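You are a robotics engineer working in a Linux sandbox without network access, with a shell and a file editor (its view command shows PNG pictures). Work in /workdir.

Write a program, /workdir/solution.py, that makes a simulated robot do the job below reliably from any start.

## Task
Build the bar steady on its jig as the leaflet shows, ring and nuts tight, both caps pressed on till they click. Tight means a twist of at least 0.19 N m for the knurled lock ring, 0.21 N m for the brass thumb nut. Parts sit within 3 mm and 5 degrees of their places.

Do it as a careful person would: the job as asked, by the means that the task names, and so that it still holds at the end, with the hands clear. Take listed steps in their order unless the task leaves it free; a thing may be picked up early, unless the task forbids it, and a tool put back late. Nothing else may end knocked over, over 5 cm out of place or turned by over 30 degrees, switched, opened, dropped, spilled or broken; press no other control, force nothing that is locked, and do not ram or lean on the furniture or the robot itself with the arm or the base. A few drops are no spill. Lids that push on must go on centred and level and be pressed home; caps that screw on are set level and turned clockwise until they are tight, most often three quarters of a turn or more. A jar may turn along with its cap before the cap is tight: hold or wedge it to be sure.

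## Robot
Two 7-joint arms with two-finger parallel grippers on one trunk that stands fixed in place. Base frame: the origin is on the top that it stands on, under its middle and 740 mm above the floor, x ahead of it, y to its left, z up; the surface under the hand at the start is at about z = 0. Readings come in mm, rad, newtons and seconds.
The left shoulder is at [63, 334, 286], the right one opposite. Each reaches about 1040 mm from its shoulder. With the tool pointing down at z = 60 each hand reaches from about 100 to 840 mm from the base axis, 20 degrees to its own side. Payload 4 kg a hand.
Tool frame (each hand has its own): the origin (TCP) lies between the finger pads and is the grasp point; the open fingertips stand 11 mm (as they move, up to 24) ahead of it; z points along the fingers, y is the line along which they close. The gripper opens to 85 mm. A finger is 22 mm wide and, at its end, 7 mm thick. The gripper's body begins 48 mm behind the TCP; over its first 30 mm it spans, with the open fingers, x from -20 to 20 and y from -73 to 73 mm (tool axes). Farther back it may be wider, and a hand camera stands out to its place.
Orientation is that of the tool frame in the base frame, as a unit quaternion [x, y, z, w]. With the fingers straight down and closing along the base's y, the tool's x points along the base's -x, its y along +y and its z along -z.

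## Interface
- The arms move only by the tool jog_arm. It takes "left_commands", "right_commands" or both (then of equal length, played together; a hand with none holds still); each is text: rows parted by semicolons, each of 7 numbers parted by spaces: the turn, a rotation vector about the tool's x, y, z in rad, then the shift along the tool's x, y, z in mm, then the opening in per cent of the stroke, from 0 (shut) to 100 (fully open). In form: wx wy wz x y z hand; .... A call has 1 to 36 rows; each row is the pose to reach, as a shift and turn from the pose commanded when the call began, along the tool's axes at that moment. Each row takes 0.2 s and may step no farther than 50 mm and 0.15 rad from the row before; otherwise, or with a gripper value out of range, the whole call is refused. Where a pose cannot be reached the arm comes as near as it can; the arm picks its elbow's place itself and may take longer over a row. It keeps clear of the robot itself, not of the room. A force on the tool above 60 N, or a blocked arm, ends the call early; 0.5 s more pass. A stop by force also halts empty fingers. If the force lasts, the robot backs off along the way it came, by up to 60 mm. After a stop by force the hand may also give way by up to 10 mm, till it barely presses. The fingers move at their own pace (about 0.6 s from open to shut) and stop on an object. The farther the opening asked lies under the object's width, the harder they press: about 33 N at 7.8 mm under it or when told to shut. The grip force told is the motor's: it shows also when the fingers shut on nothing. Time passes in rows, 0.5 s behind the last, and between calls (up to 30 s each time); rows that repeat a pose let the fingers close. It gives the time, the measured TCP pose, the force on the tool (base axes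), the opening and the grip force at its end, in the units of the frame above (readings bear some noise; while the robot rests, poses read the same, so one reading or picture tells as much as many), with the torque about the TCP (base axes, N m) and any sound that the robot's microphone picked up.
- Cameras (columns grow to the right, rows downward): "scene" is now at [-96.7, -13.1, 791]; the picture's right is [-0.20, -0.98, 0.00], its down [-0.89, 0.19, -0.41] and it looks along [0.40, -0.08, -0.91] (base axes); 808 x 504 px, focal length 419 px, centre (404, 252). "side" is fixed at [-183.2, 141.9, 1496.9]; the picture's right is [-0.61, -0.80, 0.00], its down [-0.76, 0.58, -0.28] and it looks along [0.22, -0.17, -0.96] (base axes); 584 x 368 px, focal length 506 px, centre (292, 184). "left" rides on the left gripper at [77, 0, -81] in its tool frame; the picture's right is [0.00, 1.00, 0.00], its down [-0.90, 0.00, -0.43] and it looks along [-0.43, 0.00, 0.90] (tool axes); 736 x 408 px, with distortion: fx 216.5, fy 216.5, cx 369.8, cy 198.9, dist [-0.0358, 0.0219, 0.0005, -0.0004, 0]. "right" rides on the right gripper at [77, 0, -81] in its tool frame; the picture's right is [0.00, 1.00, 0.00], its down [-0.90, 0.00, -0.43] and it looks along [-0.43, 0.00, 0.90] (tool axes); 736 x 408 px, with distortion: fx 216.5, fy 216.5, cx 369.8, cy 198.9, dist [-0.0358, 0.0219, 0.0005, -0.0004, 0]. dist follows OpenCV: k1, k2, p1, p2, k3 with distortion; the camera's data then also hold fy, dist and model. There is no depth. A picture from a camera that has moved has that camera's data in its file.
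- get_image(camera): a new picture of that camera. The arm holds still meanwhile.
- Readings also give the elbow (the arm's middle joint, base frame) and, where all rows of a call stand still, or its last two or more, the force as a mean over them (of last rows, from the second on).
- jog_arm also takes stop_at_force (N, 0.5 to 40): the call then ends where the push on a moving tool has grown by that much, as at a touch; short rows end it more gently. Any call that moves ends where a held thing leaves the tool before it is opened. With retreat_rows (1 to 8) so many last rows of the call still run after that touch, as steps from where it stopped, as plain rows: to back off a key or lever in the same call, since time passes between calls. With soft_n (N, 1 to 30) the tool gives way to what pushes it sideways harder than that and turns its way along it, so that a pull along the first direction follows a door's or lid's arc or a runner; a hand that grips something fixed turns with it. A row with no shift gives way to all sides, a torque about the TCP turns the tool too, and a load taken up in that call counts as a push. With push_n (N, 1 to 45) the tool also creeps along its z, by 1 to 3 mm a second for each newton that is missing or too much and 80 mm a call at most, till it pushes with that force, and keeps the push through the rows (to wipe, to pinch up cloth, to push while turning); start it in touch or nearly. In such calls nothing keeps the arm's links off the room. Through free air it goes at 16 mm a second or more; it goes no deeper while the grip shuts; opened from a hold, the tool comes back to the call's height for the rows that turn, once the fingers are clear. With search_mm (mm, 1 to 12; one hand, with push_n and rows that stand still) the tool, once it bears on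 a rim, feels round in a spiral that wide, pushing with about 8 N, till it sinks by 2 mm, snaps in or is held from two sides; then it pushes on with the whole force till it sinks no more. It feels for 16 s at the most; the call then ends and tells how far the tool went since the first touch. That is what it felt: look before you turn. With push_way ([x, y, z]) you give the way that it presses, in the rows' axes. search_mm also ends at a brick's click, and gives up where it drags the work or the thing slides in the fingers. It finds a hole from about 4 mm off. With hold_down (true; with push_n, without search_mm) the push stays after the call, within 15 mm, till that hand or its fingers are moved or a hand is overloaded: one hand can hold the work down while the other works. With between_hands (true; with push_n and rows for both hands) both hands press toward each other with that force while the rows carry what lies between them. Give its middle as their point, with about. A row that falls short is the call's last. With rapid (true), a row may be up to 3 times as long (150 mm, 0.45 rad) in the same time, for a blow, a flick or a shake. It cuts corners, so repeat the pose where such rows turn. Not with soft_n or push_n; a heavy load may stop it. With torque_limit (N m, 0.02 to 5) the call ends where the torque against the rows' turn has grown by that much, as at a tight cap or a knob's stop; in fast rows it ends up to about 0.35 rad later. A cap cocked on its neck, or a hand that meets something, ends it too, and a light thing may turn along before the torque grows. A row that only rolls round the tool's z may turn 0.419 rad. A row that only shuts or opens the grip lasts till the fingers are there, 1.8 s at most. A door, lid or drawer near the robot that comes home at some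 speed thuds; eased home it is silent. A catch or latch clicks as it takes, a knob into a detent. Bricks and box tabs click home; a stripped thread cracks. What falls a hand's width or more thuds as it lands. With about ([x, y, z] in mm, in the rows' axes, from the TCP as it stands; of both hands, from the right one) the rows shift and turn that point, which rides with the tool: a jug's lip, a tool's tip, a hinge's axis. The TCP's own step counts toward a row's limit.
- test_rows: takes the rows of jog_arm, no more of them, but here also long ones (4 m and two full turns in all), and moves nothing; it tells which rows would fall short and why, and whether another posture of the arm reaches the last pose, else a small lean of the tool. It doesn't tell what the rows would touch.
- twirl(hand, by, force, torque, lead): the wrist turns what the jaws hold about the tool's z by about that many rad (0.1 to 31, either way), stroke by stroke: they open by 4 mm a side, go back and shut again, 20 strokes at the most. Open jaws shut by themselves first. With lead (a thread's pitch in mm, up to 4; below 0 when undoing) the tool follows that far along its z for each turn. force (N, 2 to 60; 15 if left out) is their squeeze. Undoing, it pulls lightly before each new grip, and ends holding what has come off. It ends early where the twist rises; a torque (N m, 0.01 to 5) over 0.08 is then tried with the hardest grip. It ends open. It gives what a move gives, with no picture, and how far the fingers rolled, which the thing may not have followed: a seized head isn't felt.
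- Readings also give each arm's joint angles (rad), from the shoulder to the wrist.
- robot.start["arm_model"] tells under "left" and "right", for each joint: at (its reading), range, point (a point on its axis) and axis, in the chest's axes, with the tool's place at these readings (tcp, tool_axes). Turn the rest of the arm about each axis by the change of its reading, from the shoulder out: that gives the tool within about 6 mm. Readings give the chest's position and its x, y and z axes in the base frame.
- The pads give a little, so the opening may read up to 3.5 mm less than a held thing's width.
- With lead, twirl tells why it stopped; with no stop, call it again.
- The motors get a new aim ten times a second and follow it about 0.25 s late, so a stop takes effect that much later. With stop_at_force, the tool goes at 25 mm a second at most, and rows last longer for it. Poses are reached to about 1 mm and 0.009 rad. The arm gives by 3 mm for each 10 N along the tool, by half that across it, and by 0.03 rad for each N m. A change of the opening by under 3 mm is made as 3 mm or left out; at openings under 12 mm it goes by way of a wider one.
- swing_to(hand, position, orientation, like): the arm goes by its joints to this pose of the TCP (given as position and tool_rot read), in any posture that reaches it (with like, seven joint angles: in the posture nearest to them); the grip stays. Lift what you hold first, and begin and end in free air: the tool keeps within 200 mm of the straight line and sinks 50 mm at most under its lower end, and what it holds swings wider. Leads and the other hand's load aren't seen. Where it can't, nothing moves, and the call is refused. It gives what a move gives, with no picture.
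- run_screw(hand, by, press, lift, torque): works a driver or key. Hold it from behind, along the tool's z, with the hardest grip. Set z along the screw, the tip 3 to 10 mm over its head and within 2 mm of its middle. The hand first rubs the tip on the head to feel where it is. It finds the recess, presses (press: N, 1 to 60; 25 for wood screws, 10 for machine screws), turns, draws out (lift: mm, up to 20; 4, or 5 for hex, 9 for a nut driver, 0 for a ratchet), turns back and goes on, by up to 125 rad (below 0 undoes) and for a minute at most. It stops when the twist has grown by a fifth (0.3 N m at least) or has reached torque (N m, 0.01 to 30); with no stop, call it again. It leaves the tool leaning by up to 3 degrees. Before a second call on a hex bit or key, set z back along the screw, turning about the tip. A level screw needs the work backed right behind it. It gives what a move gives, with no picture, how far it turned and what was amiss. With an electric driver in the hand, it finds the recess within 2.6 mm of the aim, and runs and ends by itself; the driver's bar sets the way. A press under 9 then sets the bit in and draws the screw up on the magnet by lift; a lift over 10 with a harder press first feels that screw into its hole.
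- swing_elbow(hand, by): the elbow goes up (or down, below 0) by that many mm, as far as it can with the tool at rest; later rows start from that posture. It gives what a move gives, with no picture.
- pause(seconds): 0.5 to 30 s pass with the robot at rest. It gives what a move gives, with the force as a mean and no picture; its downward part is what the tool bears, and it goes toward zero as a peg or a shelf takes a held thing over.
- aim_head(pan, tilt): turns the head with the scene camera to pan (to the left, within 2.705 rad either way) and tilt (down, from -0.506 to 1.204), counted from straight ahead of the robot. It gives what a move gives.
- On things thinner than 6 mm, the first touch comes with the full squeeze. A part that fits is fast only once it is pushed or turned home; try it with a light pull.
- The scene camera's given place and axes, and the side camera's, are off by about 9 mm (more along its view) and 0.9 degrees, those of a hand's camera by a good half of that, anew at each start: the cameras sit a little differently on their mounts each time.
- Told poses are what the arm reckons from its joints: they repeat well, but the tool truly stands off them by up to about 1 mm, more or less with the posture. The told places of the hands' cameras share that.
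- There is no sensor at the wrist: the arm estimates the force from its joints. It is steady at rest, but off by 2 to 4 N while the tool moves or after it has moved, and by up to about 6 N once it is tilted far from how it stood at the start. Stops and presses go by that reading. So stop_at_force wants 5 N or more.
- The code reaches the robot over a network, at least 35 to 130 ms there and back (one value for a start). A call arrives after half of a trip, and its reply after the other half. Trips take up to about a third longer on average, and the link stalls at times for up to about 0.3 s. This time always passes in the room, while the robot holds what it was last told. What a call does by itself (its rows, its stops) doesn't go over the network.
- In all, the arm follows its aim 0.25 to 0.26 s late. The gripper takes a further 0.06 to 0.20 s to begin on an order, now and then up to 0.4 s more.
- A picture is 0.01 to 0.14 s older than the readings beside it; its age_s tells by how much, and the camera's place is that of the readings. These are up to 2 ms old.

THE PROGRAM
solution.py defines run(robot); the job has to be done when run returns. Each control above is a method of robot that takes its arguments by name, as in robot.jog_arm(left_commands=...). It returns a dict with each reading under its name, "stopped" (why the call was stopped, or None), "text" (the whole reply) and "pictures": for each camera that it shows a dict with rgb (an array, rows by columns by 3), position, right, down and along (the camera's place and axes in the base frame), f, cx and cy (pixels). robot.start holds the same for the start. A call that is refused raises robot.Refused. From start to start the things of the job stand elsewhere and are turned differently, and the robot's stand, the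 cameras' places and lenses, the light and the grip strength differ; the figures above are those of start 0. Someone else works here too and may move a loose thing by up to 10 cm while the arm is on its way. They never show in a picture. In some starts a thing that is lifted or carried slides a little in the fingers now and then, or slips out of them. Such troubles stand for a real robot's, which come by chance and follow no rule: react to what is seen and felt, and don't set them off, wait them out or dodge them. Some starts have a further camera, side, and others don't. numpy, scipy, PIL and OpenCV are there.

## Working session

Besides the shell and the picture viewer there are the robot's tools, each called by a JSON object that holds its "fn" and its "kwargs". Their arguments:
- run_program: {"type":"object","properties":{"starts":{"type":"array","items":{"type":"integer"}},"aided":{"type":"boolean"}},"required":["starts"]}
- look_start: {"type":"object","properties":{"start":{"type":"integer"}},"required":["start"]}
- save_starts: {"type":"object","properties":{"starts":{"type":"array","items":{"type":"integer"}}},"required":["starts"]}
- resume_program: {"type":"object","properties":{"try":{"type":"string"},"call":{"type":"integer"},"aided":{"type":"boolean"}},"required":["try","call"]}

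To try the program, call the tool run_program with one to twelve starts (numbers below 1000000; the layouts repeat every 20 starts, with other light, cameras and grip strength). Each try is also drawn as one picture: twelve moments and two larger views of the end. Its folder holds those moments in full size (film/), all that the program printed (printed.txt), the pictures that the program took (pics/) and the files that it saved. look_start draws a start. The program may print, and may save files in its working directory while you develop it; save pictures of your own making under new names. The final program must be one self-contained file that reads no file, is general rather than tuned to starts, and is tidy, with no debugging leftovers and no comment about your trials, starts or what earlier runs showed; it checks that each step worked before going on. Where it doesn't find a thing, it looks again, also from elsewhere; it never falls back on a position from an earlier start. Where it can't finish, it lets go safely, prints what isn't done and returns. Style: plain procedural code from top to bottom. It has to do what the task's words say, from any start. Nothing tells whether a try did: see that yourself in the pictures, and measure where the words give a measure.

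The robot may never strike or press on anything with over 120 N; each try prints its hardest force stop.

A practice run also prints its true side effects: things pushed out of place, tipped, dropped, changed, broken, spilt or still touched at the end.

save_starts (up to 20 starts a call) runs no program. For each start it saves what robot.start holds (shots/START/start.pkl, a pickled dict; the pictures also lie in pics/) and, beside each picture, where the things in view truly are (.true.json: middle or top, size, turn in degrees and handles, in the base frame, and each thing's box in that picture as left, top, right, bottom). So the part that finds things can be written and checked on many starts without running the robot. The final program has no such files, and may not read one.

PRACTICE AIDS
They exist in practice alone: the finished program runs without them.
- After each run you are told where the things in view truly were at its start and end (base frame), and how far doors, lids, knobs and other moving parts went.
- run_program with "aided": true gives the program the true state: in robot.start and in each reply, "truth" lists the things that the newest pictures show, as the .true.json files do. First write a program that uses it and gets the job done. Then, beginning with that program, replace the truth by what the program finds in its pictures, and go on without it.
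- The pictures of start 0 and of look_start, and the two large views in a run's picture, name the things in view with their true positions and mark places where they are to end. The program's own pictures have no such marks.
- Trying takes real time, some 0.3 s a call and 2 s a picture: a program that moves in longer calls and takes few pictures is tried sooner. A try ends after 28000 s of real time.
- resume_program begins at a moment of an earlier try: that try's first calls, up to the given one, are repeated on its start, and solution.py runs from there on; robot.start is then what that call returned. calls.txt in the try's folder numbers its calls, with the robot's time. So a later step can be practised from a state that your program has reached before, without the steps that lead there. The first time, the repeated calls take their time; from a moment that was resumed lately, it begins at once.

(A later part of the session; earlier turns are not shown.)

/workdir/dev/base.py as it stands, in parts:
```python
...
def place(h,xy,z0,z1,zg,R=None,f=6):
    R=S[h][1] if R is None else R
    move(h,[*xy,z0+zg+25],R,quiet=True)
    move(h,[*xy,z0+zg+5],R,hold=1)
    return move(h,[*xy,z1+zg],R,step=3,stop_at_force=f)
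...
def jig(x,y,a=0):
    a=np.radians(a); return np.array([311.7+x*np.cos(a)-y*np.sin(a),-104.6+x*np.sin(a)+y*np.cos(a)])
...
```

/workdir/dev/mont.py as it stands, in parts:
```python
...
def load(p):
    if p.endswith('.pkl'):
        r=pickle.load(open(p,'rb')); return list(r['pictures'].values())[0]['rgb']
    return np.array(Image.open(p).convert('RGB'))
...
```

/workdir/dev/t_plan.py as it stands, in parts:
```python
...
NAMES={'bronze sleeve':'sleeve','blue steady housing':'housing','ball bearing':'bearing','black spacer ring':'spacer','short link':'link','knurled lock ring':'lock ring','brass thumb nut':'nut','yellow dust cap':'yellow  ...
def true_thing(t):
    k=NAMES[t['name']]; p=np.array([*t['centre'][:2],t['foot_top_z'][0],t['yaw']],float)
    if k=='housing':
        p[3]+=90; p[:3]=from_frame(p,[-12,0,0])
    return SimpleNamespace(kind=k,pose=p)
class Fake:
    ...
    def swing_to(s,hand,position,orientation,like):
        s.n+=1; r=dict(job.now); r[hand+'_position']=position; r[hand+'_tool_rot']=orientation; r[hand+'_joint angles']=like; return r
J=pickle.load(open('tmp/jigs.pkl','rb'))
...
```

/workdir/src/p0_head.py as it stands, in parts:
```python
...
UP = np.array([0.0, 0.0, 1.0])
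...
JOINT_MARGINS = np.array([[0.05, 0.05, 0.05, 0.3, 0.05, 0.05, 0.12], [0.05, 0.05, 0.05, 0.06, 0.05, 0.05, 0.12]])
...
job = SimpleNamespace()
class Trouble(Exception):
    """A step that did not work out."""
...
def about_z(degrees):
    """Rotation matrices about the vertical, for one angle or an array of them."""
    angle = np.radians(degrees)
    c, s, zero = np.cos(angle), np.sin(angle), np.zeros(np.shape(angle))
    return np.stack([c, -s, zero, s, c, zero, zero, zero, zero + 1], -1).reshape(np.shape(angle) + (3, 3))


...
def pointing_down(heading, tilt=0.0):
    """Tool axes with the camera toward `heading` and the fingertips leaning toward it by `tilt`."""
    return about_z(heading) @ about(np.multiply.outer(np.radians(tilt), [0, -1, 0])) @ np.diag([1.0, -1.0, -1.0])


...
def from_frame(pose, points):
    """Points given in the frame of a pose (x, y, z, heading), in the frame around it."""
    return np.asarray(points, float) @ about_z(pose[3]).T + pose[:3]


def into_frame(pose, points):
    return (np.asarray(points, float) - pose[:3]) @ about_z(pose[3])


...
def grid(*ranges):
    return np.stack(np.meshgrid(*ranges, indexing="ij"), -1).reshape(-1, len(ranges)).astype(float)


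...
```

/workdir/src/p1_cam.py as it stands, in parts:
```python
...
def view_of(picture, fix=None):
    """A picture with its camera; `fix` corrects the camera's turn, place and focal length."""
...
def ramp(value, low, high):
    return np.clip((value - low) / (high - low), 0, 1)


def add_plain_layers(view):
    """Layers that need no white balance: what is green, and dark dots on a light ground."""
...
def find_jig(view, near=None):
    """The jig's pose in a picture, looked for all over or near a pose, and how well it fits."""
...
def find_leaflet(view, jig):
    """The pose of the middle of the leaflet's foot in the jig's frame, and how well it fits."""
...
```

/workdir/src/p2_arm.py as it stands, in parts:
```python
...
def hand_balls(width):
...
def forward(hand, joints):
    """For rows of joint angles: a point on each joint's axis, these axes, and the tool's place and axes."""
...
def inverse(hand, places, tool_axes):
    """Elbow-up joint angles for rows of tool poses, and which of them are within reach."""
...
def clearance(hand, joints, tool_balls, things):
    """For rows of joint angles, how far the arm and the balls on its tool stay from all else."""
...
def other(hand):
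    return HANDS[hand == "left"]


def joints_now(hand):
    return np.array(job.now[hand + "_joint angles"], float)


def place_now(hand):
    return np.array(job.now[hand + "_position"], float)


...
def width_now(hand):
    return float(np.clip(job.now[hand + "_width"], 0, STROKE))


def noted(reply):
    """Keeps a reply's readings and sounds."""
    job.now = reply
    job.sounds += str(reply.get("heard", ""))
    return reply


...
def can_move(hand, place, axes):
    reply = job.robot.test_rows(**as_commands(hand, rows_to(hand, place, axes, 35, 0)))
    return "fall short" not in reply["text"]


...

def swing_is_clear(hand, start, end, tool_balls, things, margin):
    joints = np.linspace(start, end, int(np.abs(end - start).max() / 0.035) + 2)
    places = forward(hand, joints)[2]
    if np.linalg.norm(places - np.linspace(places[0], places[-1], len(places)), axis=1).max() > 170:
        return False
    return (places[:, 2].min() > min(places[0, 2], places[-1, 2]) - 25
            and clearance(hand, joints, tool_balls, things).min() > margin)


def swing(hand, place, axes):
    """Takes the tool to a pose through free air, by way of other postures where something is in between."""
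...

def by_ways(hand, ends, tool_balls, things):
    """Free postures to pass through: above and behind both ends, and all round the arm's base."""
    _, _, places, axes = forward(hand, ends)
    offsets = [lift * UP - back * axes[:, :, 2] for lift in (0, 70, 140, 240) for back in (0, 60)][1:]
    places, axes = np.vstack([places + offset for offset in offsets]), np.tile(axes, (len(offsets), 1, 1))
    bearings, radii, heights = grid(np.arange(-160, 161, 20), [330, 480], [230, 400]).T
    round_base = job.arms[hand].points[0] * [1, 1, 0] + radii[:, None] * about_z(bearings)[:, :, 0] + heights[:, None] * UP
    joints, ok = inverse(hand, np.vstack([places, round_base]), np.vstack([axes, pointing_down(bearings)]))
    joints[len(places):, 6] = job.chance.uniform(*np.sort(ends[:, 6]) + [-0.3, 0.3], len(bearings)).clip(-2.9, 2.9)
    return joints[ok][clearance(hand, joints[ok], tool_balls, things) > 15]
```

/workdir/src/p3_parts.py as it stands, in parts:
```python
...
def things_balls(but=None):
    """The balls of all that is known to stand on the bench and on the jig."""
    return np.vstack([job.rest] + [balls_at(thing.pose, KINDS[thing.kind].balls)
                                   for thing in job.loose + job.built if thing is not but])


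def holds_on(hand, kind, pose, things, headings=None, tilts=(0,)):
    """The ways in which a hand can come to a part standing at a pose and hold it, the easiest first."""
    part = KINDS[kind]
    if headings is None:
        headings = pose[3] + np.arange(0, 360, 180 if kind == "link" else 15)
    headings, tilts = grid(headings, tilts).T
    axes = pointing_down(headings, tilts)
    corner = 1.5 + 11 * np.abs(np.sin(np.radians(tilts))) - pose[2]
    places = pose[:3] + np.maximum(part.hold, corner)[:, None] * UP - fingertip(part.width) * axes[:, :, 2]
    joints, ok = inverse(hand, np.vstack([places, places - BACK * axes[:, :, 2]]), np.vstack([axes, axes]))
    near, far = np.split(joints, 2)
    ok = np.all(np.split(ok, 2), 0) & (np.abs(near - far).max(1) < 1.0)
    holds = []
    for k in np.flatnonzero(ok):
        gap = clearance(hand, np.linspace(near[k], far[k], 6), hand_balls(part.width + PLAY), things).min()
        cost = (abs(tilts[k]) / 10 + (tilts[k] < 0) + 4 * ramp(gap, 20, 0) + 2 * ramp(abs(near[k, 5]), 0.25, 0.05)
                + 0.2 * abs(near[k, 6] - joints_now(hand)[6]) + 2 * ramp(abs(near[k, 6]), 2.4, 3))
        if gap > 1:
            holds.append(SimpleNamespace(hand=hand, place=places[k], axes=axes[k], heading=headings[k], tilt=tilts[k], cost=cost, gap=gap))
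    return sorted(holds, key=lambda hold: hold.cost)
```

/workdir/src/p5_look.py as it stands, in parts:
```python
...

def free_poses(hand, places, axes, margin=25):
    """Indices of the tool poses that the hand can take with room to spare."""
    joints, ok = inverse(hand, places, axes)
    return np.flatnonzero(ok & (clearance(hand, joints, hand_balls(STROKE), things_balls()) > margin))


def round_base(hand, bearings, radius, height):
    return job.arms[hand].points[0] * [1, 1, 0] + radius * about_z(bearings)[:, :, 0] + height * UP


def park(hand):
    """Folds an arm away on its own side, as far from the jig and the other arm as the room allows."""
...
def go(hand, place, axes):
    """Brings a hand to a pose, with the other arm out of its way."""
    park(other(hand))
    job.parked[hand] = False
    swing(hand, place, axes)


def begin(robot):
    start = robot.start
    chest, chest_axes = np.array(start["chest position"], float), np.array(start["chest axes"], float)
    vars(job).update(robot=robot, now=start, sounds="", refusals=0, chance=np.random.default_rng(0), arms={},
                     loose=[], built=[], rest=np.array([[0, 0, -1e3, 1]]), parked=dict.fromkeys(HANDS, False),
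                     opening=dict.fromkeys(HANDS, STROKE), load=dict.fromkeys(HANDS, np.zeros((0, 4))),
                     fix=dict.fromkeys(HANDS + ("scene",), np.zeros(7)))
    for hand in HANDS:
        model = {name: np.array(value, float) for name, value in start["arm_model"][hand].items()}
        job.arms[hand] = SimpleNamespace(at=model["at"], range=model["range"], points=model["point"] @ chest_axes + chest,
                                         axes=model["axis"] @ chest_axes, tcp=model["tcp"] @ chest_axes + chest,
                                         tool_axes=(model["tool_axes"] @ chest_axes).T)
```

```bash
cd /workdir && cat > tmp/d1.py <<'EOF'
exec(open('dev/t_plan.py').read().split("if __name__")[0])
s=13
st=pickle.load(open(f'shots/{s}/start.pkl','rb')); rb=Fake(st); begin(rb); job.jig,job.leaflet=J[s]
print(job.jig)
for h in HANDS:
    print(h,place_now(h),joints_now(h),into_frame(job.jig,place_now(h)),into_frame(job.jig,job.arms[h].points[0]),clearance(h,joints_now(h)[None],hand_balls(85),things_balls()))
park('left'); print(place_now('left'))
hand='right'
bearings = np.arange(-165, 166, 15)
places, axes = round_base(hand, bearings, 290, 400), pointing_down(bearings)
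j,ok=inverse(hand,places,axes); print(np.c_[bearings,ok,clearance(hand,j,hand_balls(85),things_balls())])
EOF
python3 tmp/d1.py
```

```text
[294.29 125.19  -0.   -44.97]
left [403.6 526.5 314.6] [-0.01  0.24  0.66  1.61 -0.15  1.35 -2.45] [-206.29  361.17  314.6 ] [-310.54  -20.83  157.4 ] [199.19]
right [374.   39.5 270.8] [ 0.86  0.45  0.    1.4  -0.    1.3   2.28] [116.95  -4.29 270.8 ] [ 156.1  -487.57  157.4 ] [150.43]
[-15.19 610.04 400.  ]
[[-165.      1.     88.19]
 [-150.      1.     88.19]
 [-135.      1.     88.19]
 [-120.      1.     88.19]
 [-105.      1.     29.4 ]
 [ -90.      1.    -39.15]
 [ -75.      1.    -93.03]
 [ -60.      1.   -130.34]
 [ -45.      1.   -143.1 ]
 [ -30.      1.   -130.44]
 [ -15.      1.    -93.22]
 [   0.      1.    -39.38]
 [  15.      1.     29.1 ]
 [  30.      1.    106.98]
 [  45.      1.    137.71]
 [  60.      1.    137.71]
 [  75.      1.    117.44]
 [  90.      1.     54.36]
 [ 105.      1.    -10.03]
 [ 120.      1.    -56.68]
 [ 135.      1.    -46.51]
 [ 150.      1.      9.62]
 [ 165.      1.     75.29]]
```

View /workdir/shots/13/pics/000_scene.png

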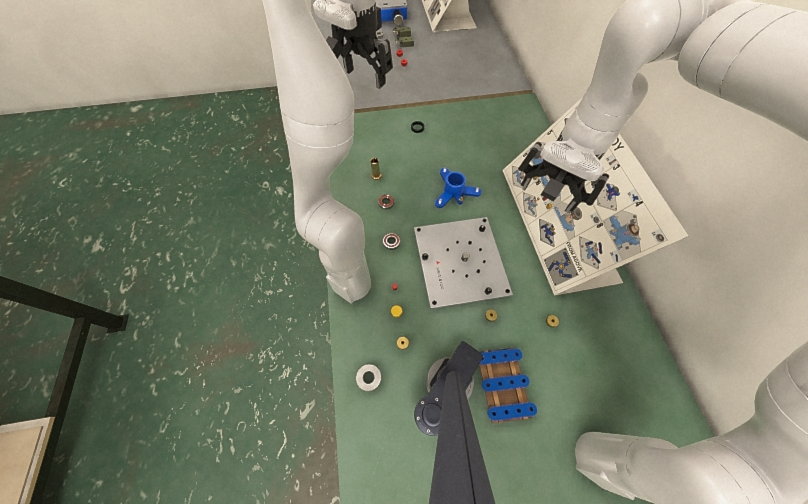

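```bash
cd /workdir && python3 - <<'EOF'
p=open('src/p2_arm.py').read()
a=p.index('def by_ways')
p=p[:a]+'''def by_ways(hand, ends, tool_balls, things):
    """Free postures to pass through: above and behind both ends, scattered about them, and round the arm's base."""
    _, _, places, axes = forward(hand, ends)
    offsets = [lift * UP - back * axes[:, :, 2] for lift in (0, 70, 150) for back in (0, 70, 150)][1:]
    places, axes = np.vstack([places + offset for offset in offsets]), np.tile(axes, (len(offsets), 1, 1))
    bearings, radii, heights = grid(np.arange(-160, 161, 20), [330, 480], [230, 400]).T
    joints, ok = inverse(hand, np.vstack([places, round_base(hand, bearings, radii[:, None], heights[:, None])]),
                         np.vstack([axes, pointing_down(bearings)]))
    joints[len(places):, 6] = job.chance.uniform(*np.sort(ends[:, 6]), len(bearings))
    scattered = np.tile(ends, (40, 1)) + job.chance.normal(0, [0.4, 0.25, 0, 0.3, 0.3, 0.4, 0.4], (80, 7))
    joints = np.vstack([joints[ok], np.clip(scattered, *(job.arms[hand].range.T + JOINT_MARGINS * [[1], [-1]]))])
    low = forward(hand, joints)[2][:, 2] < min(places[:, 2].min(), 150) - 1
    return joints[~low & (clearance(hand, joints, tool_balls, things) > 15)]


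def round_base(hand, bearings, radius, height):
    return job.arms[hand].points[0] * [1, 1, 0] + radius * about_z(bearings)[:, :, 0] + height * UP


'''
open('src/p2_arm.py','w').write(p)
p=open('src/p5_look.py').read()
a=p.index('def free_poses'); b=p.index('def go(')
p=p[:a]+'''def roomy(hand, places, axes, margin=25):
    """Which of some tool poses the hand can take with room to spare."""
    joints, ok = inverse(hand, places, axes)
    return ok & (clearance(hand, joints, hand_balls(STROKE), things_balls()) > margin)


def park(hand):
    """Folds an arm away on its own side, as far from the jig and the other arm as the room allows."""
    if job.parked[hand]:
        return
    bearings = np.arange(-165, 166, 15)
    places, axes = round_base(hand, bearings, 290, 400), pointing_down(bearings)
    sectors = ndimage.label(roomy(hand, places, axes, 30))[0]
    if not sectors.any():
        raise Trouble(f"no room to put the {hand} arm away")
    bearing = np.degrees(joints_now(hand)[0]) * job.arms[hand].axes[0, 2]
    near = sectors[np.where(sectors > 0, np.abs(bearings - bearing), np.inf).argmin()]
    away = np.linalg.norm(places - job.jig[:3], axis=1) + np.linalg.norm(places - job.arms[other(hand)].points[0], axis=1)
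    best = np.where(sectors == near, away, 0).argmax()
    swing(hand, places[best], axes[best])
    job.parked[hand] = True


'''+p[b:]
open('src/p5_look.py','w').write(p)
EOF
python3 dev/t_plan.py | cut -c1-420
```

```text
0 park 4 [array([-15.16, 610.22, 400.  ]), array([ -15.16, -610.02,  400.  ])]
    ["bearing[118.  29.]:['l-30/34/2', 'r15/11/2']", "bearing[29. 85.]:['l-42/4/2', 'r-15/22/2']", "link[ 238. -361.]:['r-15/9/1']", "link[ 251. -416.]:['r-15/9/2']", "link[ 265. -471.]:['r-15/9/2']", "nut[ 162. -251.]:['l15/20/2', 'r-30/30/2']"] 102 4.9
1 park 4 [array([-15.16, 610.02, 400.  ]), array([ -15.16, -610.22,  400.  ])]
    ["bearing[ 80. -68.]:['l-15/17/2', 'r-30/28/2']", "lock ring[ 169. -408.]:['l15/25/2', 'r-30/39/2']", "yellow cap[  72. -203.]:['l15/24/2', 'r-30/20/2']"] 92 3.9
2 park 3 [array([-14.96, 610.02, 400.  ]), array([ -14.96, -610.22,  400.  ])]
    ["bearing[272. 368.]:['l-15/52/2', 'r15/65/2']", "lock ring[ 95. -72.]:['l-15/21/2', 'r-15/22/2']", "nut[  95. -509.]:['l30/13/2', 'r-15/58/2']", "yellow cap[ 212. -398.]:['l15/21/2', 'r-30/30/2']"] 99 4.5
3 park 3 [array([-15.16, 610.22, 400.  ]), array([ -15.16, -610.02,  400.  ])]
    ["spacer[187. 366.]:['l-30/33/2', 'r15/26/2']", "nut[ 128. -541.]:['l45/36/2', 'r-15/29/2']", "yellow cap[ 148. -243.]:['l15/20/2', 'r-30/21/2']"] 95 4.3
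4 park 3 [array([-15.16, 610.12, 400.  ]), array([ -15.16, -610.12,  400.  ])]
no free way for the left arm
    ["bearing[117.  35.]:['l-15/13/2', 'r-15/15/2']", "bearing[ 27. 223.]:['l-30/29/0', 'r-15/18/2']", "spacer[108. 219.]:['l-30/10/2', 'r15/15/2']", "lock ring[ 196. -380.]:['l15/27/2', 'r-30/26/1']", "nut[  41. -222.]:['l-15/26/2', 'r-30/18/2']", "nut[  87. -424.]:['r-30/42/1']"] 82 4.9
5 park 3 [array([-15.26, 610.12, 400.  ]), array([ -85.2 , -581.15,  400.  ])]
    ["lock ring[ 171. -494.]:['l30/22/2', 'r-15/32/1']", "nut[ 150. -316.]:['l-30/20/3', 'r-42/8/1']", "nut[ 164. -394.]:['l15/17/2', 'r-30/26/1']"] 84 3.8
6 park 3 [array([-15.06, 610.02, 400.  ]), array([ -15.06, -610.22,  400.  ])]
    ["bearing[118. -45.]:['l-15/19/2', 'r-15/21/2']", "spacer[311. 340.]:['l-15/62/2', 'r15/65/2']", "nut[ 106. -403.]:['l45/2/2', 'r-42/16/2']"] 102 4.4
7 park 3 [array([-15.16, 610.02, 400.  ]), array([ -15.16, -610.22,  400.  ])]
    ["sleeve[  98. -243.]:['l-15/13/2', 'r-30/39/2']", "spacer[168. 369.]:['l-30/40/2', 'r-15/27/3']", "nut[ 178. -350.]:['l15/16/2', 'r-30/26/1']"] 105 5.1
8 park 3 [array([-15.06, 610.12, 400.  ]), array([ -85.  , -581.15,  400.  ])]
no free way for the right arm
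    ["sleeve[ 108. -237.]:['l-15/22/2', 'r-30/43/2']", "nut[  37. -238.]:['l-15/8/2', 'r-42/16/0']", "nut[ 131. -399.]:['l30/17/2', 'r-30/42/1']", "nut[ 273. -359.]:['l15/21/2', 'r-15/18/1']"] 88 5.7
9 park 3 [array([-14.96, 610.12, 400.  ]), array([ -84.9 , -581.15,  400.  ])]
    ["nut[  94. -479.]:['l45/27/2', 'r-30/35/1']", "yellow cap[ 188. -469.]:['l30/34/2', 'r-15/48/1']"] 81 4.0
10 park 3 [array([-15.26, 610.02, 400.  ]), array([ -15.26, -610.22,  400.  ])]
    ["bearing[284. 427.]:['l-15/23/2', 'r15/27/2']"] 103 5.7
11 park 3 [array([-15.16, 610.12, 400.  ]), array([ -85.1 , -581.15,  400.  ])]
    ["link[ 258. -381.]:['r-15/9/1']", "link[ 249. -437.]:['r-15/9/1']", "link[ 240. -494.]:['r-15/10/1']", "lock ring[ 123. -419.]:['l30/7/2', 'r-30/18/1']"] 86 4.5
12 park 4 [array([-15.16, 610.02, 400.  ]), array([ -15.16, -610.22,  400.  ])]
    ["link[ 295. -406.]:['l15/10/2', 'r-15/10/2']", "lock ring[  68. -235.]:['l-30/34/2', 'r-42/13/2']", "nut[ 115. -555.]:['l45/22/2', 'r-15/28/2']"] 114 6.0
13 park 2 [array([-15.19, 610.04, 400.  ]), array([ 311.28, -185.08,  400.  ])]
no free way for the left arm
no free way for the left arm
    ["lock ring[-98. 152.]:['l-15/31/0', 'r15/22/1']", "red cap[114. 236.]:['l-30/25/2', 'r-15/22/1']"] 69 7.9
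14 park 4 [array([-15.06, 610.22, 400.  ]), array([ -15.06, -610.02,  400.  ])]
    ["nut[ 172. -440.]:['l15/21/2', 'r-30/38/2']", "yellow cap[ 173. -364.]:['l15/14/2', 'r-30/21/2']"] 102 4.6
15 park 3 [array([-15.06, 610.12, 400.  ]), array([  60., -620.,  400.])]
no free way for the left arm
no free way for the left arm
no free way for the right arm
no free way for the left arm
no free way for the left arm
    ["spacer[ 33. 427.]:['l-30/40/0']", "lock ring[-107.  -45.]:['l-30/13/0', 'r-30/24/0']", "nut[-41. 132.]:['l-15/29/3', 'r15/22/2']", "nut[ -64. -145.]:['l15/23/0', 'r-15/30/3']", "red cap[ 79. 564.]:['l-15/68/5']"] 86 22.8
16 park 3 [array([-15.16, 610.12, 400.  ]), array([ -15.16, -610.12,  400.  ])]
    ["link[ 289. -393.]:['r-15/10/1']", "lock ring[131.  43.]:['l-15/21/2', 'r15/21/2']", "nut[ 187. -427.]:['l15/26/2', 'r-30/31/2']"] 104 5.2
17 park 3 [array([-15.06, 610.12, 400.  ]), array([ -15.06, -610.12,  400.  ])]
    ["nut[ 269. -414.]:['l15/18/2', 'r-15/26/2']", "nut[ 188. -495.]:['l30/29/2', 'r-15/53/2']"] 106 5.1
18 park 3 [array([-15.16, 610.22, 400.  ]), array([ -15.16, -610.02,  400.  ])]
    ["housing[140.41 492.71]:['l-15/86/1', 'r30/35/2']", "lock ring[-16.  91.]:['l-42/13/3', 'r-15/22/3']"] 102 7.0
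19 park 3 [array([-15.06, 610.12, 400.  ]), array([ -15.06, -610.12,  400.  ])]
    ["bearing[133. -24.]:['l-15/22/2', 'r-15/19/2']", "nut[ 158. -295.]:['l-15/19/2', 'r-30/28/2']", "red cap[99. 30.]:['l-30/11/2', 'r-30/15/2']"] 96 7.2
```

```bash
cd /workdir && cat > tmp/d1.py <<'EOF'
exec(open('dev/t_plan.py').read().split("if __name__")[0])
for s in (4,13,15):
    st=pickle.load(open(f'shots/{s}/start.pkl','rb')); rb=Fake(st); begin(rb); job.jig,job.leaflet=J[s]
    T={}
    for f in glob.glob(f'shots/{s}/pics/*.true.json'):
        for t in json.load(open(f))['things']:
            if t['name'] in NAMES: T[(t['name'],tuple(t['centre']))]=t
    job.loose=[true_thing(t) for t in T.values()]
    for th in job.loose:
        for h in HANDS:
            park(other(h))
            H=holds_on(h,th.kind,th.pose,things_balls(th),tilts=(0,15,30,45,-15,-30,-42))
            if H: 
                try: go(h,H[0].place-BACK*H[0].axes[:,2],H[0].axes)
                except Trouble as e:
                    print(s,th,h,joints_now(h),inverse(h,(H[0].place-BACK*H[0].axes[:,2])[None],H[0].axes[None])[0],H[0].heading,H[0].tilt)
    if s==15:
        for h in HANDS:
            bearings = np.arange(-160, 166, 20)
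            for r,z in ((330,230),(330,400),(480,400)):
                j,ok=inverse(h,round_base(h, bearings, r, z), pointing_down(bearings)); print(h,r,z,(clearance(h,j,hand_balls(85),things_balls())*ok).astype(int))
EOF
python3 tmp/d1.py
```

```text
4 namespace(kind='bearing', pose=array([ 27., 223.,   0.,  97.])) left [-1.84 -0.06  0.    1.62  0.    1.58  0.  ] [[2.28 0.46 0.   2.29 0.14 0.91 0.11]] 217.0 -30.0
13 namespace(kind='lock ring', pose=array([ -98.,  152.,    0., -168.])) left [-1.84 -0.06  0.    1.62  0.    1.58  0.  ] [[2.33 0.42 0.   2.13 0.03 0.85 0.06]] -138.0 -15.0
13 namespace(kind='nut', pose=array([ 10., 135.,   0., 147.])) left [-1.84 -0.06  0.    1.62  0.    1.58  0.  ] [[2.39 0.51 0.   2.15 0.32 0.96 0.29]] 192.0 -30.0
15 namespace(kind='spacer', pose=array([ 33., 427.,   0., -32.])) left [ 2.87 -0.06  0.    1.62 -0.    1.58  0.  ] [[-1.99  0.47  0.    2.28 -0.04  0.92 -0.03]] 118.0 -30.0
15 namespace(kind='lock ring', pose=array([-107.,  -45.,    0., -157.])) left [-1.84 -0.06  0.    1.62 -0.    1.58  0.  ] [[2.39 0.76 0.   1.59 0.43 1.18 0.63]] 173.0 -30.0
15 namespace(kind='lock ring', pose=array([-107.,  -45.,    0., -157.])) right [-1.58 -0.06  0.    1.62  0.    1.58  0.  ] [[2.78 0.42 0.   2.43 1.08 0.6  0.54]] -112.0 -30.0
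15 namespace(kind='nut', pose=array([ -64., -145.,    0., -149.])) left [ 2.87 -0.06  0.    1.62 -0.    1.58  0.  ] [[ 1.64  0.53  0.    1.89 -0.38  0.6   1.27]] -149.0 15.0
15 namespace(kind='yellow cap', pose=array([ 155., -131.,    0., -116.])) left [ 2.87 -0.06  0.    1.62 -0.    1.58  0.  ] [[ 1.36  0.58  0.    1.69 -0.    0.87 -0.13]] -71.0 0.0
left 330 230 [111  58 -39 -30  61 144  71  38  32  47  93 155 104 101 148 189 173]
left 330 400 [ 53 -33 -65  -4  98 163 176 106  78 101 169 169 164 162 169 183 174]
left 480 400 [ 61 -22 -59  -2  46 175  63 -34 -71 -40  52  88  88  88  88 158 191]
right 330 230 [-81 -81 -81 -81 -81 -81 -81 -81 -27  83 135 135  61 -30 -39  58  94]
right 330 400 [ 88  88  88  88  88  88  88  88  88 102 137 137  98  -4 -65 -33  53]
right 480 400 [ 88  88  88  88  88  88  74 -23 -60 -29  63 120  43  -2 -59 -22  61]
```

```bash
cd /workdir && python3 - <<'EOF'
p=open('src/p2_arm.py').read()
p=p.replace("""    bearings, radii, heights = grid(np.arange(-160, 161, 20), [330, 480], [230, 400]).T
""","""    bearings = np.tile(np.arange(-160, 161, 20), 4)
    radii, heights = np.repeat([[230, 330, 330, 480], [380, 230, 400, 300]], len(bearings) // 4, axis=1)
""")
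open('src/p2_arm.py','w').write(p)
p=open('src/p5_look.py').read()
p=p.replace("round_base(hand, bearings, 290, 400)","round_base(hand, bearings, 250, 400)")
open('src/p5_look.py','w').write(p)
p=open('src/p3_parts.py').read()
p=p.replace("+ 2 * ramp(abs(near[k, 6]), 2.4, 3))","+ 2 * ramp(abs(near[k, 6]), 2.4, 3)\n                + 3 * ramp(abs(near[k, 0]), 1.6, 2.4))")
open('src/p3_parts.py','w').write(p)
EOF
python3 dev/t_plan.py | cut -c1-420 | grep -B1 -A2 "no free"
```

```text
8 park 3 [array([ -4.7 , 571.48, 400.  ]), array([ -65.  , -546.51,  400.  ])]
no free way for the right arm
    ["sleeve[ 108. -237.]:['l-15/22/2', 'r-30/43/2']", "spacer[112. 191.]:['l-30/26/2', 'r15/35/2']", "nut[  37. -238.]:['l-15/8/2', 'r-42/16/0']", "nut[ 131. -399.]:['l30/17/2', 'r-30/42/1']", "nut[ 273. -359.]:['l15/21/2', 'r-15/18/1']"] 86 5.2
9 park 3 [array([ -4.6 , 571.48, 400.  ]), array([ -64.9 , -546.51,  400.  ])]
--
13 park 2 [array([ -4.84, 571.41, 400.  ]), array([ 301.61, -265.37,  400.  ])]
no free way for the left arm
    ["lock ring[-98. 152.]:['l-15/31/0', 'r15/22/1']", "yellow cap[ 63. 192.]:['l-30/23/2', 'r15/20/1']", "red cap[114. 236.]:['l-30/25/2', 'r-15/22/1']"] 70 5.5
14 park 4 [array([ -4.7 , 571.58, 400.  ]), array([  -4.7 , -571.38,  400.  ])]
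--
15 park 3 [array([ -4.7 , 571.48, 400.  ]), array([  60., -580.,  400.])]
no free way for the left arm
no free way for the right arm
    ["spacer[ 33. 427.]:['l-30/37/3']", "lock ring[-107.  -45.]:['l-30/13/0', 'r-30/24/0']", "nut[-41. 132.]:['l-15/29/3', 'r15/26/2']", "nut[ -64. -145.]:['l15/45/4', 'r-15/30/4']", "red cap[ 79. 564.]:['l-15/68/1']"] 94 13.9
16 park 3 [array([ -4.8 , 571.48, 400.  ]), array([  -4.8 , -571.48,  400.  ])]
```

```bash
cd /workdir && python3 - <<'EOF'
p=open('src/p2_arm.py').read()
a=p.index('def swing_is_clear')
p=p[:a]+'''def round_base(hand, bearings, radius, height):
    return job.arms[hand].points[0] * [1, 1, 0] + radius * about_z(bearings)[:, :, 0] + height * UP


def by_ways(hand, ends):
    """Postures to pass through: first above and behind both ends, then near them and all round the arm's base."""
    _, _, places, axes = forward(hand, ends)
    offsets = [lift * UP - back * axes[:, :, 2] for lift, back in ((60, 0), (130, 0), (60, 80), (220, 0))]
    above, ok = inverse(hand, np.vstack([places + offset for offset in offsets]), np.tile(axes, (len(offsets), 1, 1)))
    bearings, radii, heights = job.chance.uniform([-170, 220, 200], [170, 520, 480], (300, 3)).T
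    around = inverse(hand, round_base(hand, bearings, radii[:, None], heights[:, None]), pointing_down(bearings))[0]
    around[:, 6] = job.chance.uniform(*np.sort(ends[:, 6]), 300)
    near = np.tile(ends, (150, 1)) + job.chance.normal(0, [0.4, 0.25, 0, 0.35, 0.4, 0.4, 0.5], (300, 7))
    near = np.clip(near, *(job.arms[hand].range.T + JOINT_MARGINS * [[1], [-1]]))
    return np.vstack([above[ok], np.stack([around, near], 1).reshape(-1, 7)])


def route(start, goal, postures, is_clear):
    """Postures that lead from start to goal: a tree grows from each toward the same postures until they meet."""
    trees = [[start]], [[goal]]
    for posture in [goal, *postures]:
        arrived = []
        for tree in trees:
            path = min(tree, key=lambda path: np.linalg.norm((path[-1] - posture) * [2, 2, 1, 2, 1, 1, 0.5]))
            for share in (1, 0.5, 0.2):
                step = path[-1] + share * (posture - path[-1])
                if is_clear(path[-1], step):
                    tree.append(path + [step])
                    arrived += tree[-1:] * (share == 1)
                    break
        if len(arrived) == 2:
            way, short = arrived[0] + arrived[1][-2::-1], []
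            while len(way) > 1:
                way = way[next(k for k in range(len(way) - 1, 0, -1) if k == 1 or is_clear(way[0], way[k])):]
                short.append(way[0])
            return short
    raise Trouble("there is no free way for the arm")


def swing(hand, place, axes):
    """Takes the tool to a pose through free air, by way of other postures where something is in between."""
    tool_balls, things = np.vstack([hand_balls(width_now(hand)), job.load[hand]]), things_balls()
    goal, refused = inverse(hand, place[None], axes[None])[0][0], []

    def is_clear(start, end):
        joints = np.linspace(start, end, int(np.abs(end - start).max() / 0.04) + 2)
        places = forward(hand, joints)[2]
        return (not any(np.abs(np.array([start, end]) - leg).max() < 0.1 for leg in refused)
                and np.linalg.norm(places - np.linspace(places[0], places[-1], len(places)), axis=1).max() < 170
                and places[:, 2].min() > max(min(places[0, 2], places[-1, 2]) - 25, lowest)
                and clearance(hand, joints, tool_balls, things).min() > margin)

    while len(refused) < 4:
        ends = np.array([joints_now(hand), goal])
        margin = min(25, clearance(hand, ends, tool_balls, things).min() - 3)
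        lowest = min(150, place_now(hand)[2], place[2]) - 15
        postures = by_ways(hand, ends)
        way = route(*ends, postures[clearance(hand, postures, tool_balls, things) > margin + 5], is_clear)
        _, _, places, turns = forward(hand, np.array(way))
        places[-1], turns[-1] = place, axes
        try:
            for joints, to_place, to_axes in zip(way, places, turns):
                reply = noted(job.robot.swing_to(hand=hand, position=to_place.tolist(), like=joints.tolist(),
                                                 orientation=Rotation.from_matrix(to_axes).as_quat().tolist()))
                if reply["stopped"]:
                    raise Trouble(f"the {hand} arm was stopped on its way: {reply['stopped']}")
            return
        except job.robot.Refused:
            refused.append([joints_now(hand), joints])
    raise Trouble(f"the {hand} arm does not take the way")


'''
open('src/p2_arm.py','w').write(p)
EOF
sed -i '/^from scipy.sparse/d' src/p0_head.py; sed -i 's/ refusals=0,//' src/p5_look.py
python3 dev/t_plan.py | cut -c1-420 | grep -v park
```

```text
    ["sleeve[120. 193.]:['l-30/67/3', 'r15/39/2']", "bearing[118.  29.]:['l-30/34/2', 'r15/11/2']", "bearing[29. 85.]:['l-42/4/2', 'r-15/13/3']", "link[ 238. -361.]:['r-15/9/1']", "link[ 251. -416.]:['r-15/9/1']", "link[ 265. -471.]:['r-15/9/1']", "nut[ 162. -251.]:['l15/20/3', 'r-30/30/2']"] 114 6.0
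    ["bearing[ 80. -68.]:['l-15/17/3', 'r-30/28/2']", "lock ring[ 169. -408.]:['l15/25/3', 'r-30/39/2']", "yellow cap[  72. -203.]:['l15/22/3', 'r-30/20/2']"] 113 5.1
    ["bearing[272. 368.]:['l-15/52/2', 'r15/65/3']", "nut[  95. -509.]:['l30/12/3', 'r-15/58/2']", "yellow cap[ 212. -398.]:['l15/31/2', 'r-30/30/2']"] 121 5.4
    ["spacer[187. 366.]:['l-30/40/2', 'r15/26/3']", "nut[ 128. -541.]:['l45/36/3', 'r-15/29/2']", "yellow cap[ 148. -243.]:['l15/20/2', 'r-30/21/2']"] 113 5.2
    ["bearing[117.  35.]:['l-15/13/3', 'r-15/15/2']", "bearing[ 27. 223.]:['l-30/9/2', 'r-15/18/3']", "spacer[108. 219.]:['l-30/10/2', 'r15/15/3']", "lock ring[ 196. -380.]:['l15/27/4', 'r-30/26/1']", "nut[  41. -222.]:['l-15/26/2', 'r-30/18/2']", "nut[  87. -424.]:['r-30/42/1']"] 105 4.6
    ["lock ring[ 171. -494.]:['l30/22/4', 'r-15/32/1']", "nut[ 150. -316.]:['l-30/20/2', 'r-42/8/1']", "nut[ 164. -394.]:['l15/17/3', 'r-30/26/1']"] 95 4.2
    ["bearing[118. -45.]:['l-15/19/3', 'r-15/21/2']", "spacer[311. 340.]:['l-15/62/2', 'r15/65/4']", "nut[ 106. -403.]:['l45/2/3', 'r-42/16/2']"] 122 4.9
    ["sleeve[  98. -243.]:['l-15/13/3', 'r-30/39/2']", "spacer[168. 369.]:['l-30/40/2', 'r-15/27/3']", "nut[ 178. -350.]:['l15/16/4', 'r-30/26/1']"] 120 4.8
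there is no free way for the arm
    ["sleeve[ 108. -237.]:['l-15/22/3', 'r-30/43/2']", "spacer[112. 191.]:['l-30/26/2', 'r15/35/3']", "nut[  37. -238.]:['l-15/8/4', 'r-42/16/0']", "nut[ 131. -399.]:['l30/17/3', 'r-30/42/1']", "nut[ 273. -359.]:['l15/21/3', 'r-15/18/1']"] 108 6.3
    ["sleeve[  69. -188.]:['l15/21/3', 'r-30/40/2']", "nut[  94. -479.]:['l45/27/3', 'r-30/35/1']", "yellow cap[ 188. -469.]:['l30/34/3', 'r-15/48/1']"] 97 4.4
    ["bearing[284. 427.]:['l-15/23/3', 'r15/27/3']"] 119 4.8
    ["link[ 258. -381.]:['r-15/9/1']", "link[ 249. -437.]:['r-15/9/1']", "link[ 240. -494.]:['r-15/10/1']", "lock ring[ 123. -419.]:['l30/7/3', 'r-30/18/1']"] 101 4.5
    ["spacer[ 53. 193.]:['l-30/40/2', 'r15/25/2']", "link[ 295. -406.]:['l15/10/3', 'r-15/10/2']", "lock ring[  68. -235.]:['l-30/34/3', 'r-42/13/2']", "nut[ 115. -555.]:['l45/22/4', 'r-15/28/2']"] 143 5.3
there is no free way for the arm
    ["lock ring[-98. 152.]:['l-15/31/4', 'r15/22/1']", "yellow cap[ 63. 192.]:['l-30/23/2', 'r15/20/1']", "red cap[114. 236.]:['l-30/25/2', 'r-15/22/1']"] 72 8.6
    ["spacer[106. 199.]:['l-30/27/2', 'r15/21/2']", "nut[ 172. -440.]:['l15/33/3', 'r-30/38/2']", "yellow cap[ 173. -364.]:['l15/14/2', 'r-30/21/2']"] 118 4.8
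there is no free way for the arm
there is no free way for the arm
there is no free way for the arm
    ["bearing[  3. 211.]:['l-30/18/0', 'r15/13/3']", "spacer[ 33. 427.]:['l-30/37/1']", "lock ring[-107.  -45.]:['l-30/13/0', 'r-30/24/0']", "nut[-41. 132.]:['l-15/29/3', 'r15/26/3']", "nut[ -64. -145.]:['l15/45/3', 'r-15/30/4']", "red cap[ 79. 564.]:['l-15/68/1']"] 103 13.2
    ["link[ 289. -393.]:['r-15/10/1']", "lock ring[131.  43.]:['l-15/21/2', 'r15/21/2']", "nut[ 187. -427.]:['l15/26/2', 'r-30/31/2']"] 126 6.3
    ["nut[ 269. -414.]:['l15/17/3', 'r-15/26/1']", "nut[ 188. -495.]:['l30/26/2', 'r-15/53/2']"] 122 6.2
there is no free way for the arm
    ["housing[140.41 492.71]:['l-15/86/1', 'r30/35/4']", "lock ring[-16.  91.]:['l-42/13/0', 'r-15/18/3']", "nut[ 148. -219.]:['l15/39/3', 'r-30/42/3']"] 124 8.9
    ["bearing[133. -24.]:['l-15/22/2', 'r-15/19/2']", "nut[ 158. -295.]:['l-15/19/4', 'r-30/28/1']", "red cap[99. 30.]:['l-30/11/3', 'r-30/15/2']"] 106 6.1
```

```bash
cd /workdir && sed -i 's/for s in (4,13,15)/for s in (8,13,15,18)/; s/((330,230),(330,400),(480,400))/((230,380),(250,200),(250,300))/' tmp/d1.py && sed -i 's/H\[0\].heading,H\[0\].tilt)/H[0].heading,H[0].tilt,clearance(h,inverse(h,(H[0].place-BACK*H[0].axes[:,2])[None],H[0].axes[None])[0],hand_balls(85),things_balls()))/' tmp/d1.py && python3 tmp/d1.py
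```

```text
8 namespace(kind='nut', pose=array([  37., -238.,    0.,  153.])) right [-2.1  -0.15  0.    1.7  -0.    1.6   0.01] [[2.46 0.65 0.   2.17 0.16 1.05 0.08]] 153.0 -42.0 [46.25]
13 namespace(kind='nut', pose=array([191.,  -3.,   0., -46.])) left [ 2.87 -0.15  0.    1.7   0.    1.6   0.01] [[1.19 0.4  0.   2.08 0.   0.67 0.66]] 254.0 0.0 [51.77]
15 namespace(kind='lock ring', pose=array([-107.,  -45.,    0., -157.])) left [-1.84 -0.15  0.    1.7  -0.    1.6   0.01] [[2.39 0.76 0.   1.59 0.43 1.18 0.63]] 173.0 -30.0 [32.61]
15 namespace(kind='lock ring', pose=array([-107.,  -45.,    0., -157.])) right [-1.58 -0.15  0.    1.7   0.    1.6   0.01] [[2.78 0.42 0.   2.43 1.08 0.6  0.54]] -112.0 -30.0 [71.76]
left 230 380 [ 66   7  -6  34 103 133 133 133 133 131 114 109 116 133 133 133 133]
left 250 200 [118  87  -6  -3  68 118 114  69  58  82 114 118 118 118 118 118 118]
left 250 300 [108  59  -3  19  87 130 130 130 130 130 130 130 130 130 130 130 130]
right 230 380 [ 68  68  68  68  68  68  68  68  68  70 129 133 103  34  -6   7  66]
right 250 200 [ -93 -111 -111 -111 -111 -111 -111  -97  -31   57  118  118   68   -3   -6   87   65]
right 250 300 [-11 -11 -11 -11 -11 -11 -11 -11 -10  57 130 130  87  19  -3  59  65]
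18 namespace(kind='lock ring', pose=array([-16.,  91.,   0., -97.])) left [-1.84 -0.15  0.    1.7   0.    1.6   0.01] [[2.91 0.62 0.   2.32 0.74 0.88 0.21]] 143.0 -42.0 [61.05]
```

```bash
cd /workdir && python3 - <<'EOF'
p=open('src/p2_arm.py').read()
p=p.replace("""    around[:, 6] = job.chance.uniform(*np.sort(ends[:, 6]), 300)
    near = np.tile(ends, (150, 1)) + job.chance.normal(0, [0.4, 0.25, 0, 0.35, 0.4, 0.4, 0.5], (300, 7))
    near = np.clip(near, *(job.arms[hand].range.T + JOINT_MARGINS * [[1], [-1]]))
    return np.vstack([above[ok], np.stack([around, near], 1).reshape(-1, 7)])
""","""    around[:, 6] = job.chance.normal(ends[:, 6].mean(), np.linspace(0.3, 3, 300))
    near = np.tile(ends, (150, 1)) + job.chance.normal(0, [0.4, 0.25, 0, 0.35, 0.4, 0.4, 0.5], (300, 7))
    mixed = np.clip(np.stack([around, near], 1).reshape(-1, 7), *(job.arms[hand].range.T + JOINT_MARGINS * [[1], [-1]]))
    return np.vstack([above[ok], mixed])
""").replace("uniform([-170, 220, 200], [170, 520, 480]","uniform([-170, 170, 200], [170, 480, 480]")
open('src/p2_arm.py','w').write(p)
EOF
python3 dev/t_plan.py | cut -c1-420 | grep -A1 "no free"
```

```text
(no output)
```

```bash
cd /workdir && cat >> src/p5_look.py <<'EOF'
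def jig_views(hand, count):
    """Tool poses, as unlike each other as can be, from which a hand's camera sees the jig."""
    headings, tilts, distances = grid(np.arange(0, 360, 30), [-20, 0, 20], [130, 210]).T
    axes = pointing_down(headings, tilts)
    places = job.jig[:3] - 25 * axes[:, :, 0] - distances[:, None] * axes[:, :, 2]
    ok = roomy(hand, places, axes, 35) & (np.abs(inverse(hand, places, axes)[0][:, 6]) < 2.6)
    traits = np.column_stack([axes[:, :2, 1], tilts / 50, distances / 130])[ok]
    chosen = [0]
    while len(chosen) < min(count, ok.sum()):
        chosen.append(np.linalg.norm(traits[:, None] - traits[chosen], axis=2).min(1).argmax())
    chosen = np.flatnonzero(ok)[chosen] if ok.any() else np.zeros(0, int)
    chosen = chosen[np.argsort(inverse(hand, places[chosen], axes[chosen])[0][:, 6])]
    return list(zip(places[chosen], axes[chosen]))


EOF
cat > dev/rec.py <<'EOF'


# ================================================================ DEV
import pickle, time
np.set_printoptions(precision=2, suppress=True, linewidth=200)
NAMES={'bronze sleeve':'sleeve','blue steady housing':'housing','ball bearing':'bearing','black spacer ring':'spacer','short link':'link','knurled lock ring':'lock ring','brass thumb nut':'nut','yellow dust cap':'yellow cap','red grease cap':'red cap'}
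def true_thing(t):
    k=NAMES[t['name']]; p=np.array([*t['centre'][:2],t['foot_top_z'][0],t['yaw']],float)
    if k=='housing':
        p[3]+=90; p[:3]=from_frame(p,[-12,0,0])
    return SimpleNamespace(kind=k,pose=p)
class Rec:
    def __init__(s, robot):
        s.r=robot; s.start=robot.start; s.Refused=robot.Refused; s.n=0; s.k=0; s.tag=''; s.truth=robot.start.get('truth'); s.log=open('log.txt','w'); s.t=0
        s.keep(robot.start,'start')
    def keep(s,r,tag):
        for cam,p in r.get('pictures',{}).items():
            q=dict(p); q['png']=cv2.imencode('.png',q.pop('rgb'))[1]
            now=getattr(job,'now',r)
            pickle.dump(dict(cam=cam,pic=q,truth=r.get('truth'),tag=tag,call=s.n,now={k:v for k,v in now.items() if k not in('pictures','text','truth','arm_model')},
                 jig=getattr(job,'jig',None),leaflet=getattr(job,'leaflet',None),fix=dict(getattr(job,'fix',{}))),open('p%03d.pkl'%s.k,'wb')); s.k+=1
    def __getattr__(s,name):
        def call(**kw):
            t0=time.time()
            try: r=getattr(s.r,name)(**kw)
            except s.Refused as e:
                s.log.write('%d %s REFUSED %s %s\n'%(s.n,name,kw,e)); s.log.flush(); print('REFUSED',name,e); raise
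            s.n+=1
            if 'truth' in r and r.get('pictures'): s.truth=r['truth']
            if name in('get_image','aim_head'): s.keep(r,s.tag)
            h=kw.get('hand') or ('left' if 'left_commands' in kw else 'right')
            line='%d %s %s'%(s.n,name,{k:v for k,v in kw.items() if 'commands' not in k and k not in('like','orientation','position')})
            if name=='get_image': line+=' p%03d %s'%(s.k-1,s.tag)
            elif name=='test_rows': line+=' '+r['text'][:200]
            elif h+'_position' in r:
                line+=' %s t%.1f %s F%s M%s w%.1f g%.0f j%s'%(h[0],r['time'],r[h+'_position'],r[h+'_ft_force'],r[h+'_moment'],r[h+'_width'],r[h+'_finger_force'],np.array(r[h+'_joint angles']))
                if 'like' in kw: line+=' dj %.2f dp %.1f'%(np.abs(np.array(kw['like'])-r[h+'_joint angles']).max(),np.linalg.norm(np.array(kw['position'])-r[h+'_position']))
                ex={k[:70]:(v[:160] if isinstance(v,str) else v) for k,v in r.items() if not k.startswith(('left_','right_','chest','head','left j','right j')) and k not in ('time','text','truth','pictures') and v is not None}
                if ex: line+=' '+str(ex)
            s.log.write(line+' [%.1f]\n'%(time.time()-t0)); s.log.flush()
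            return r
        return call
EOF
cat > dev/m_data.py <<'EOF'
def run(robot):
    rb=Rec(robot); begin(rb)
    v=view_of(robot.start['pictures']['scene']); add_plain_layers(v)
    job.jig,_=find_jig(v); job.leaflet,_=find_leaflet(v,job.jig); job.jig[2]=0
    T={}
    def take():
        for t in rb.truth:
            if t['name'] in NAMES: T[(t['name'],tuple(t['centre']))]=t
        job.loose=[true_thing(t) for t in T.values()]
    take()
    for h in HANDS: park(h)
    for pan in (-1.0,0,1.0):
        rb.tag='scene'; noted(rb.aim_head(pan=pan,tilt=1.15)); take()
    for h in HANDS:
        for p,a in jig_views(h,4):
            try: go(h,p,a)
            except Trouble as e: print('TROUBLE',e); continue
            rb.tag='jig'; rb.get_image(camera=h); take()
    todo=[]
    park('left'); park('right')
    for th in list(job.loose):
        H=sorted([x for h in HANDS for x in holds_on(h,th.kind,th.pose,things_balls(th),tilts=(0,15,30,45,-15,-30,-42))],key=lambda x:x.cost)
        if H: todo.append((H[0],th))
        else: print('no hold',th)
    for H,th in sorted(todo,key=lambda x:(x[0].hand=='left',x[1].pose[1])):
        try: go(H.hand,H.place-BACK*H.axes[:,2],H.axes)
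        except Trouble as e: print('TROUBLE',e,th); continue
        rb.tag='near '+th.kind; rb.get_image(camera=H.hand)
        job.opening[H.hand]=min(STROKE,KINDS[th.kind].width+PLAY)
        ok=can_move(H.hand,H.place,H.axes)
        print(th.kind,th.pose,H.hand,H.heading,H.tilt,'gap %.0f'%H.gap,'ok' if ok else 'FALLS SHORT')
    print('time',job.now['time'])
EOF
cat > dev/build.sh <<'EOF'
#!/bin/bash
# build.sh [main]  -> solution.py
cd /workdir
if [ -z "$1" ]; then cat src/p*.py > solution.py; else cat src/p*.py dev/rec.py dev/$1.py > solution.py; fi
python3 -m py_compile solution.py && wc -l solution.py
EOF
chmod +x dev/build.sh; dev/build.sh m_data
```

```text
728 solution.py
```

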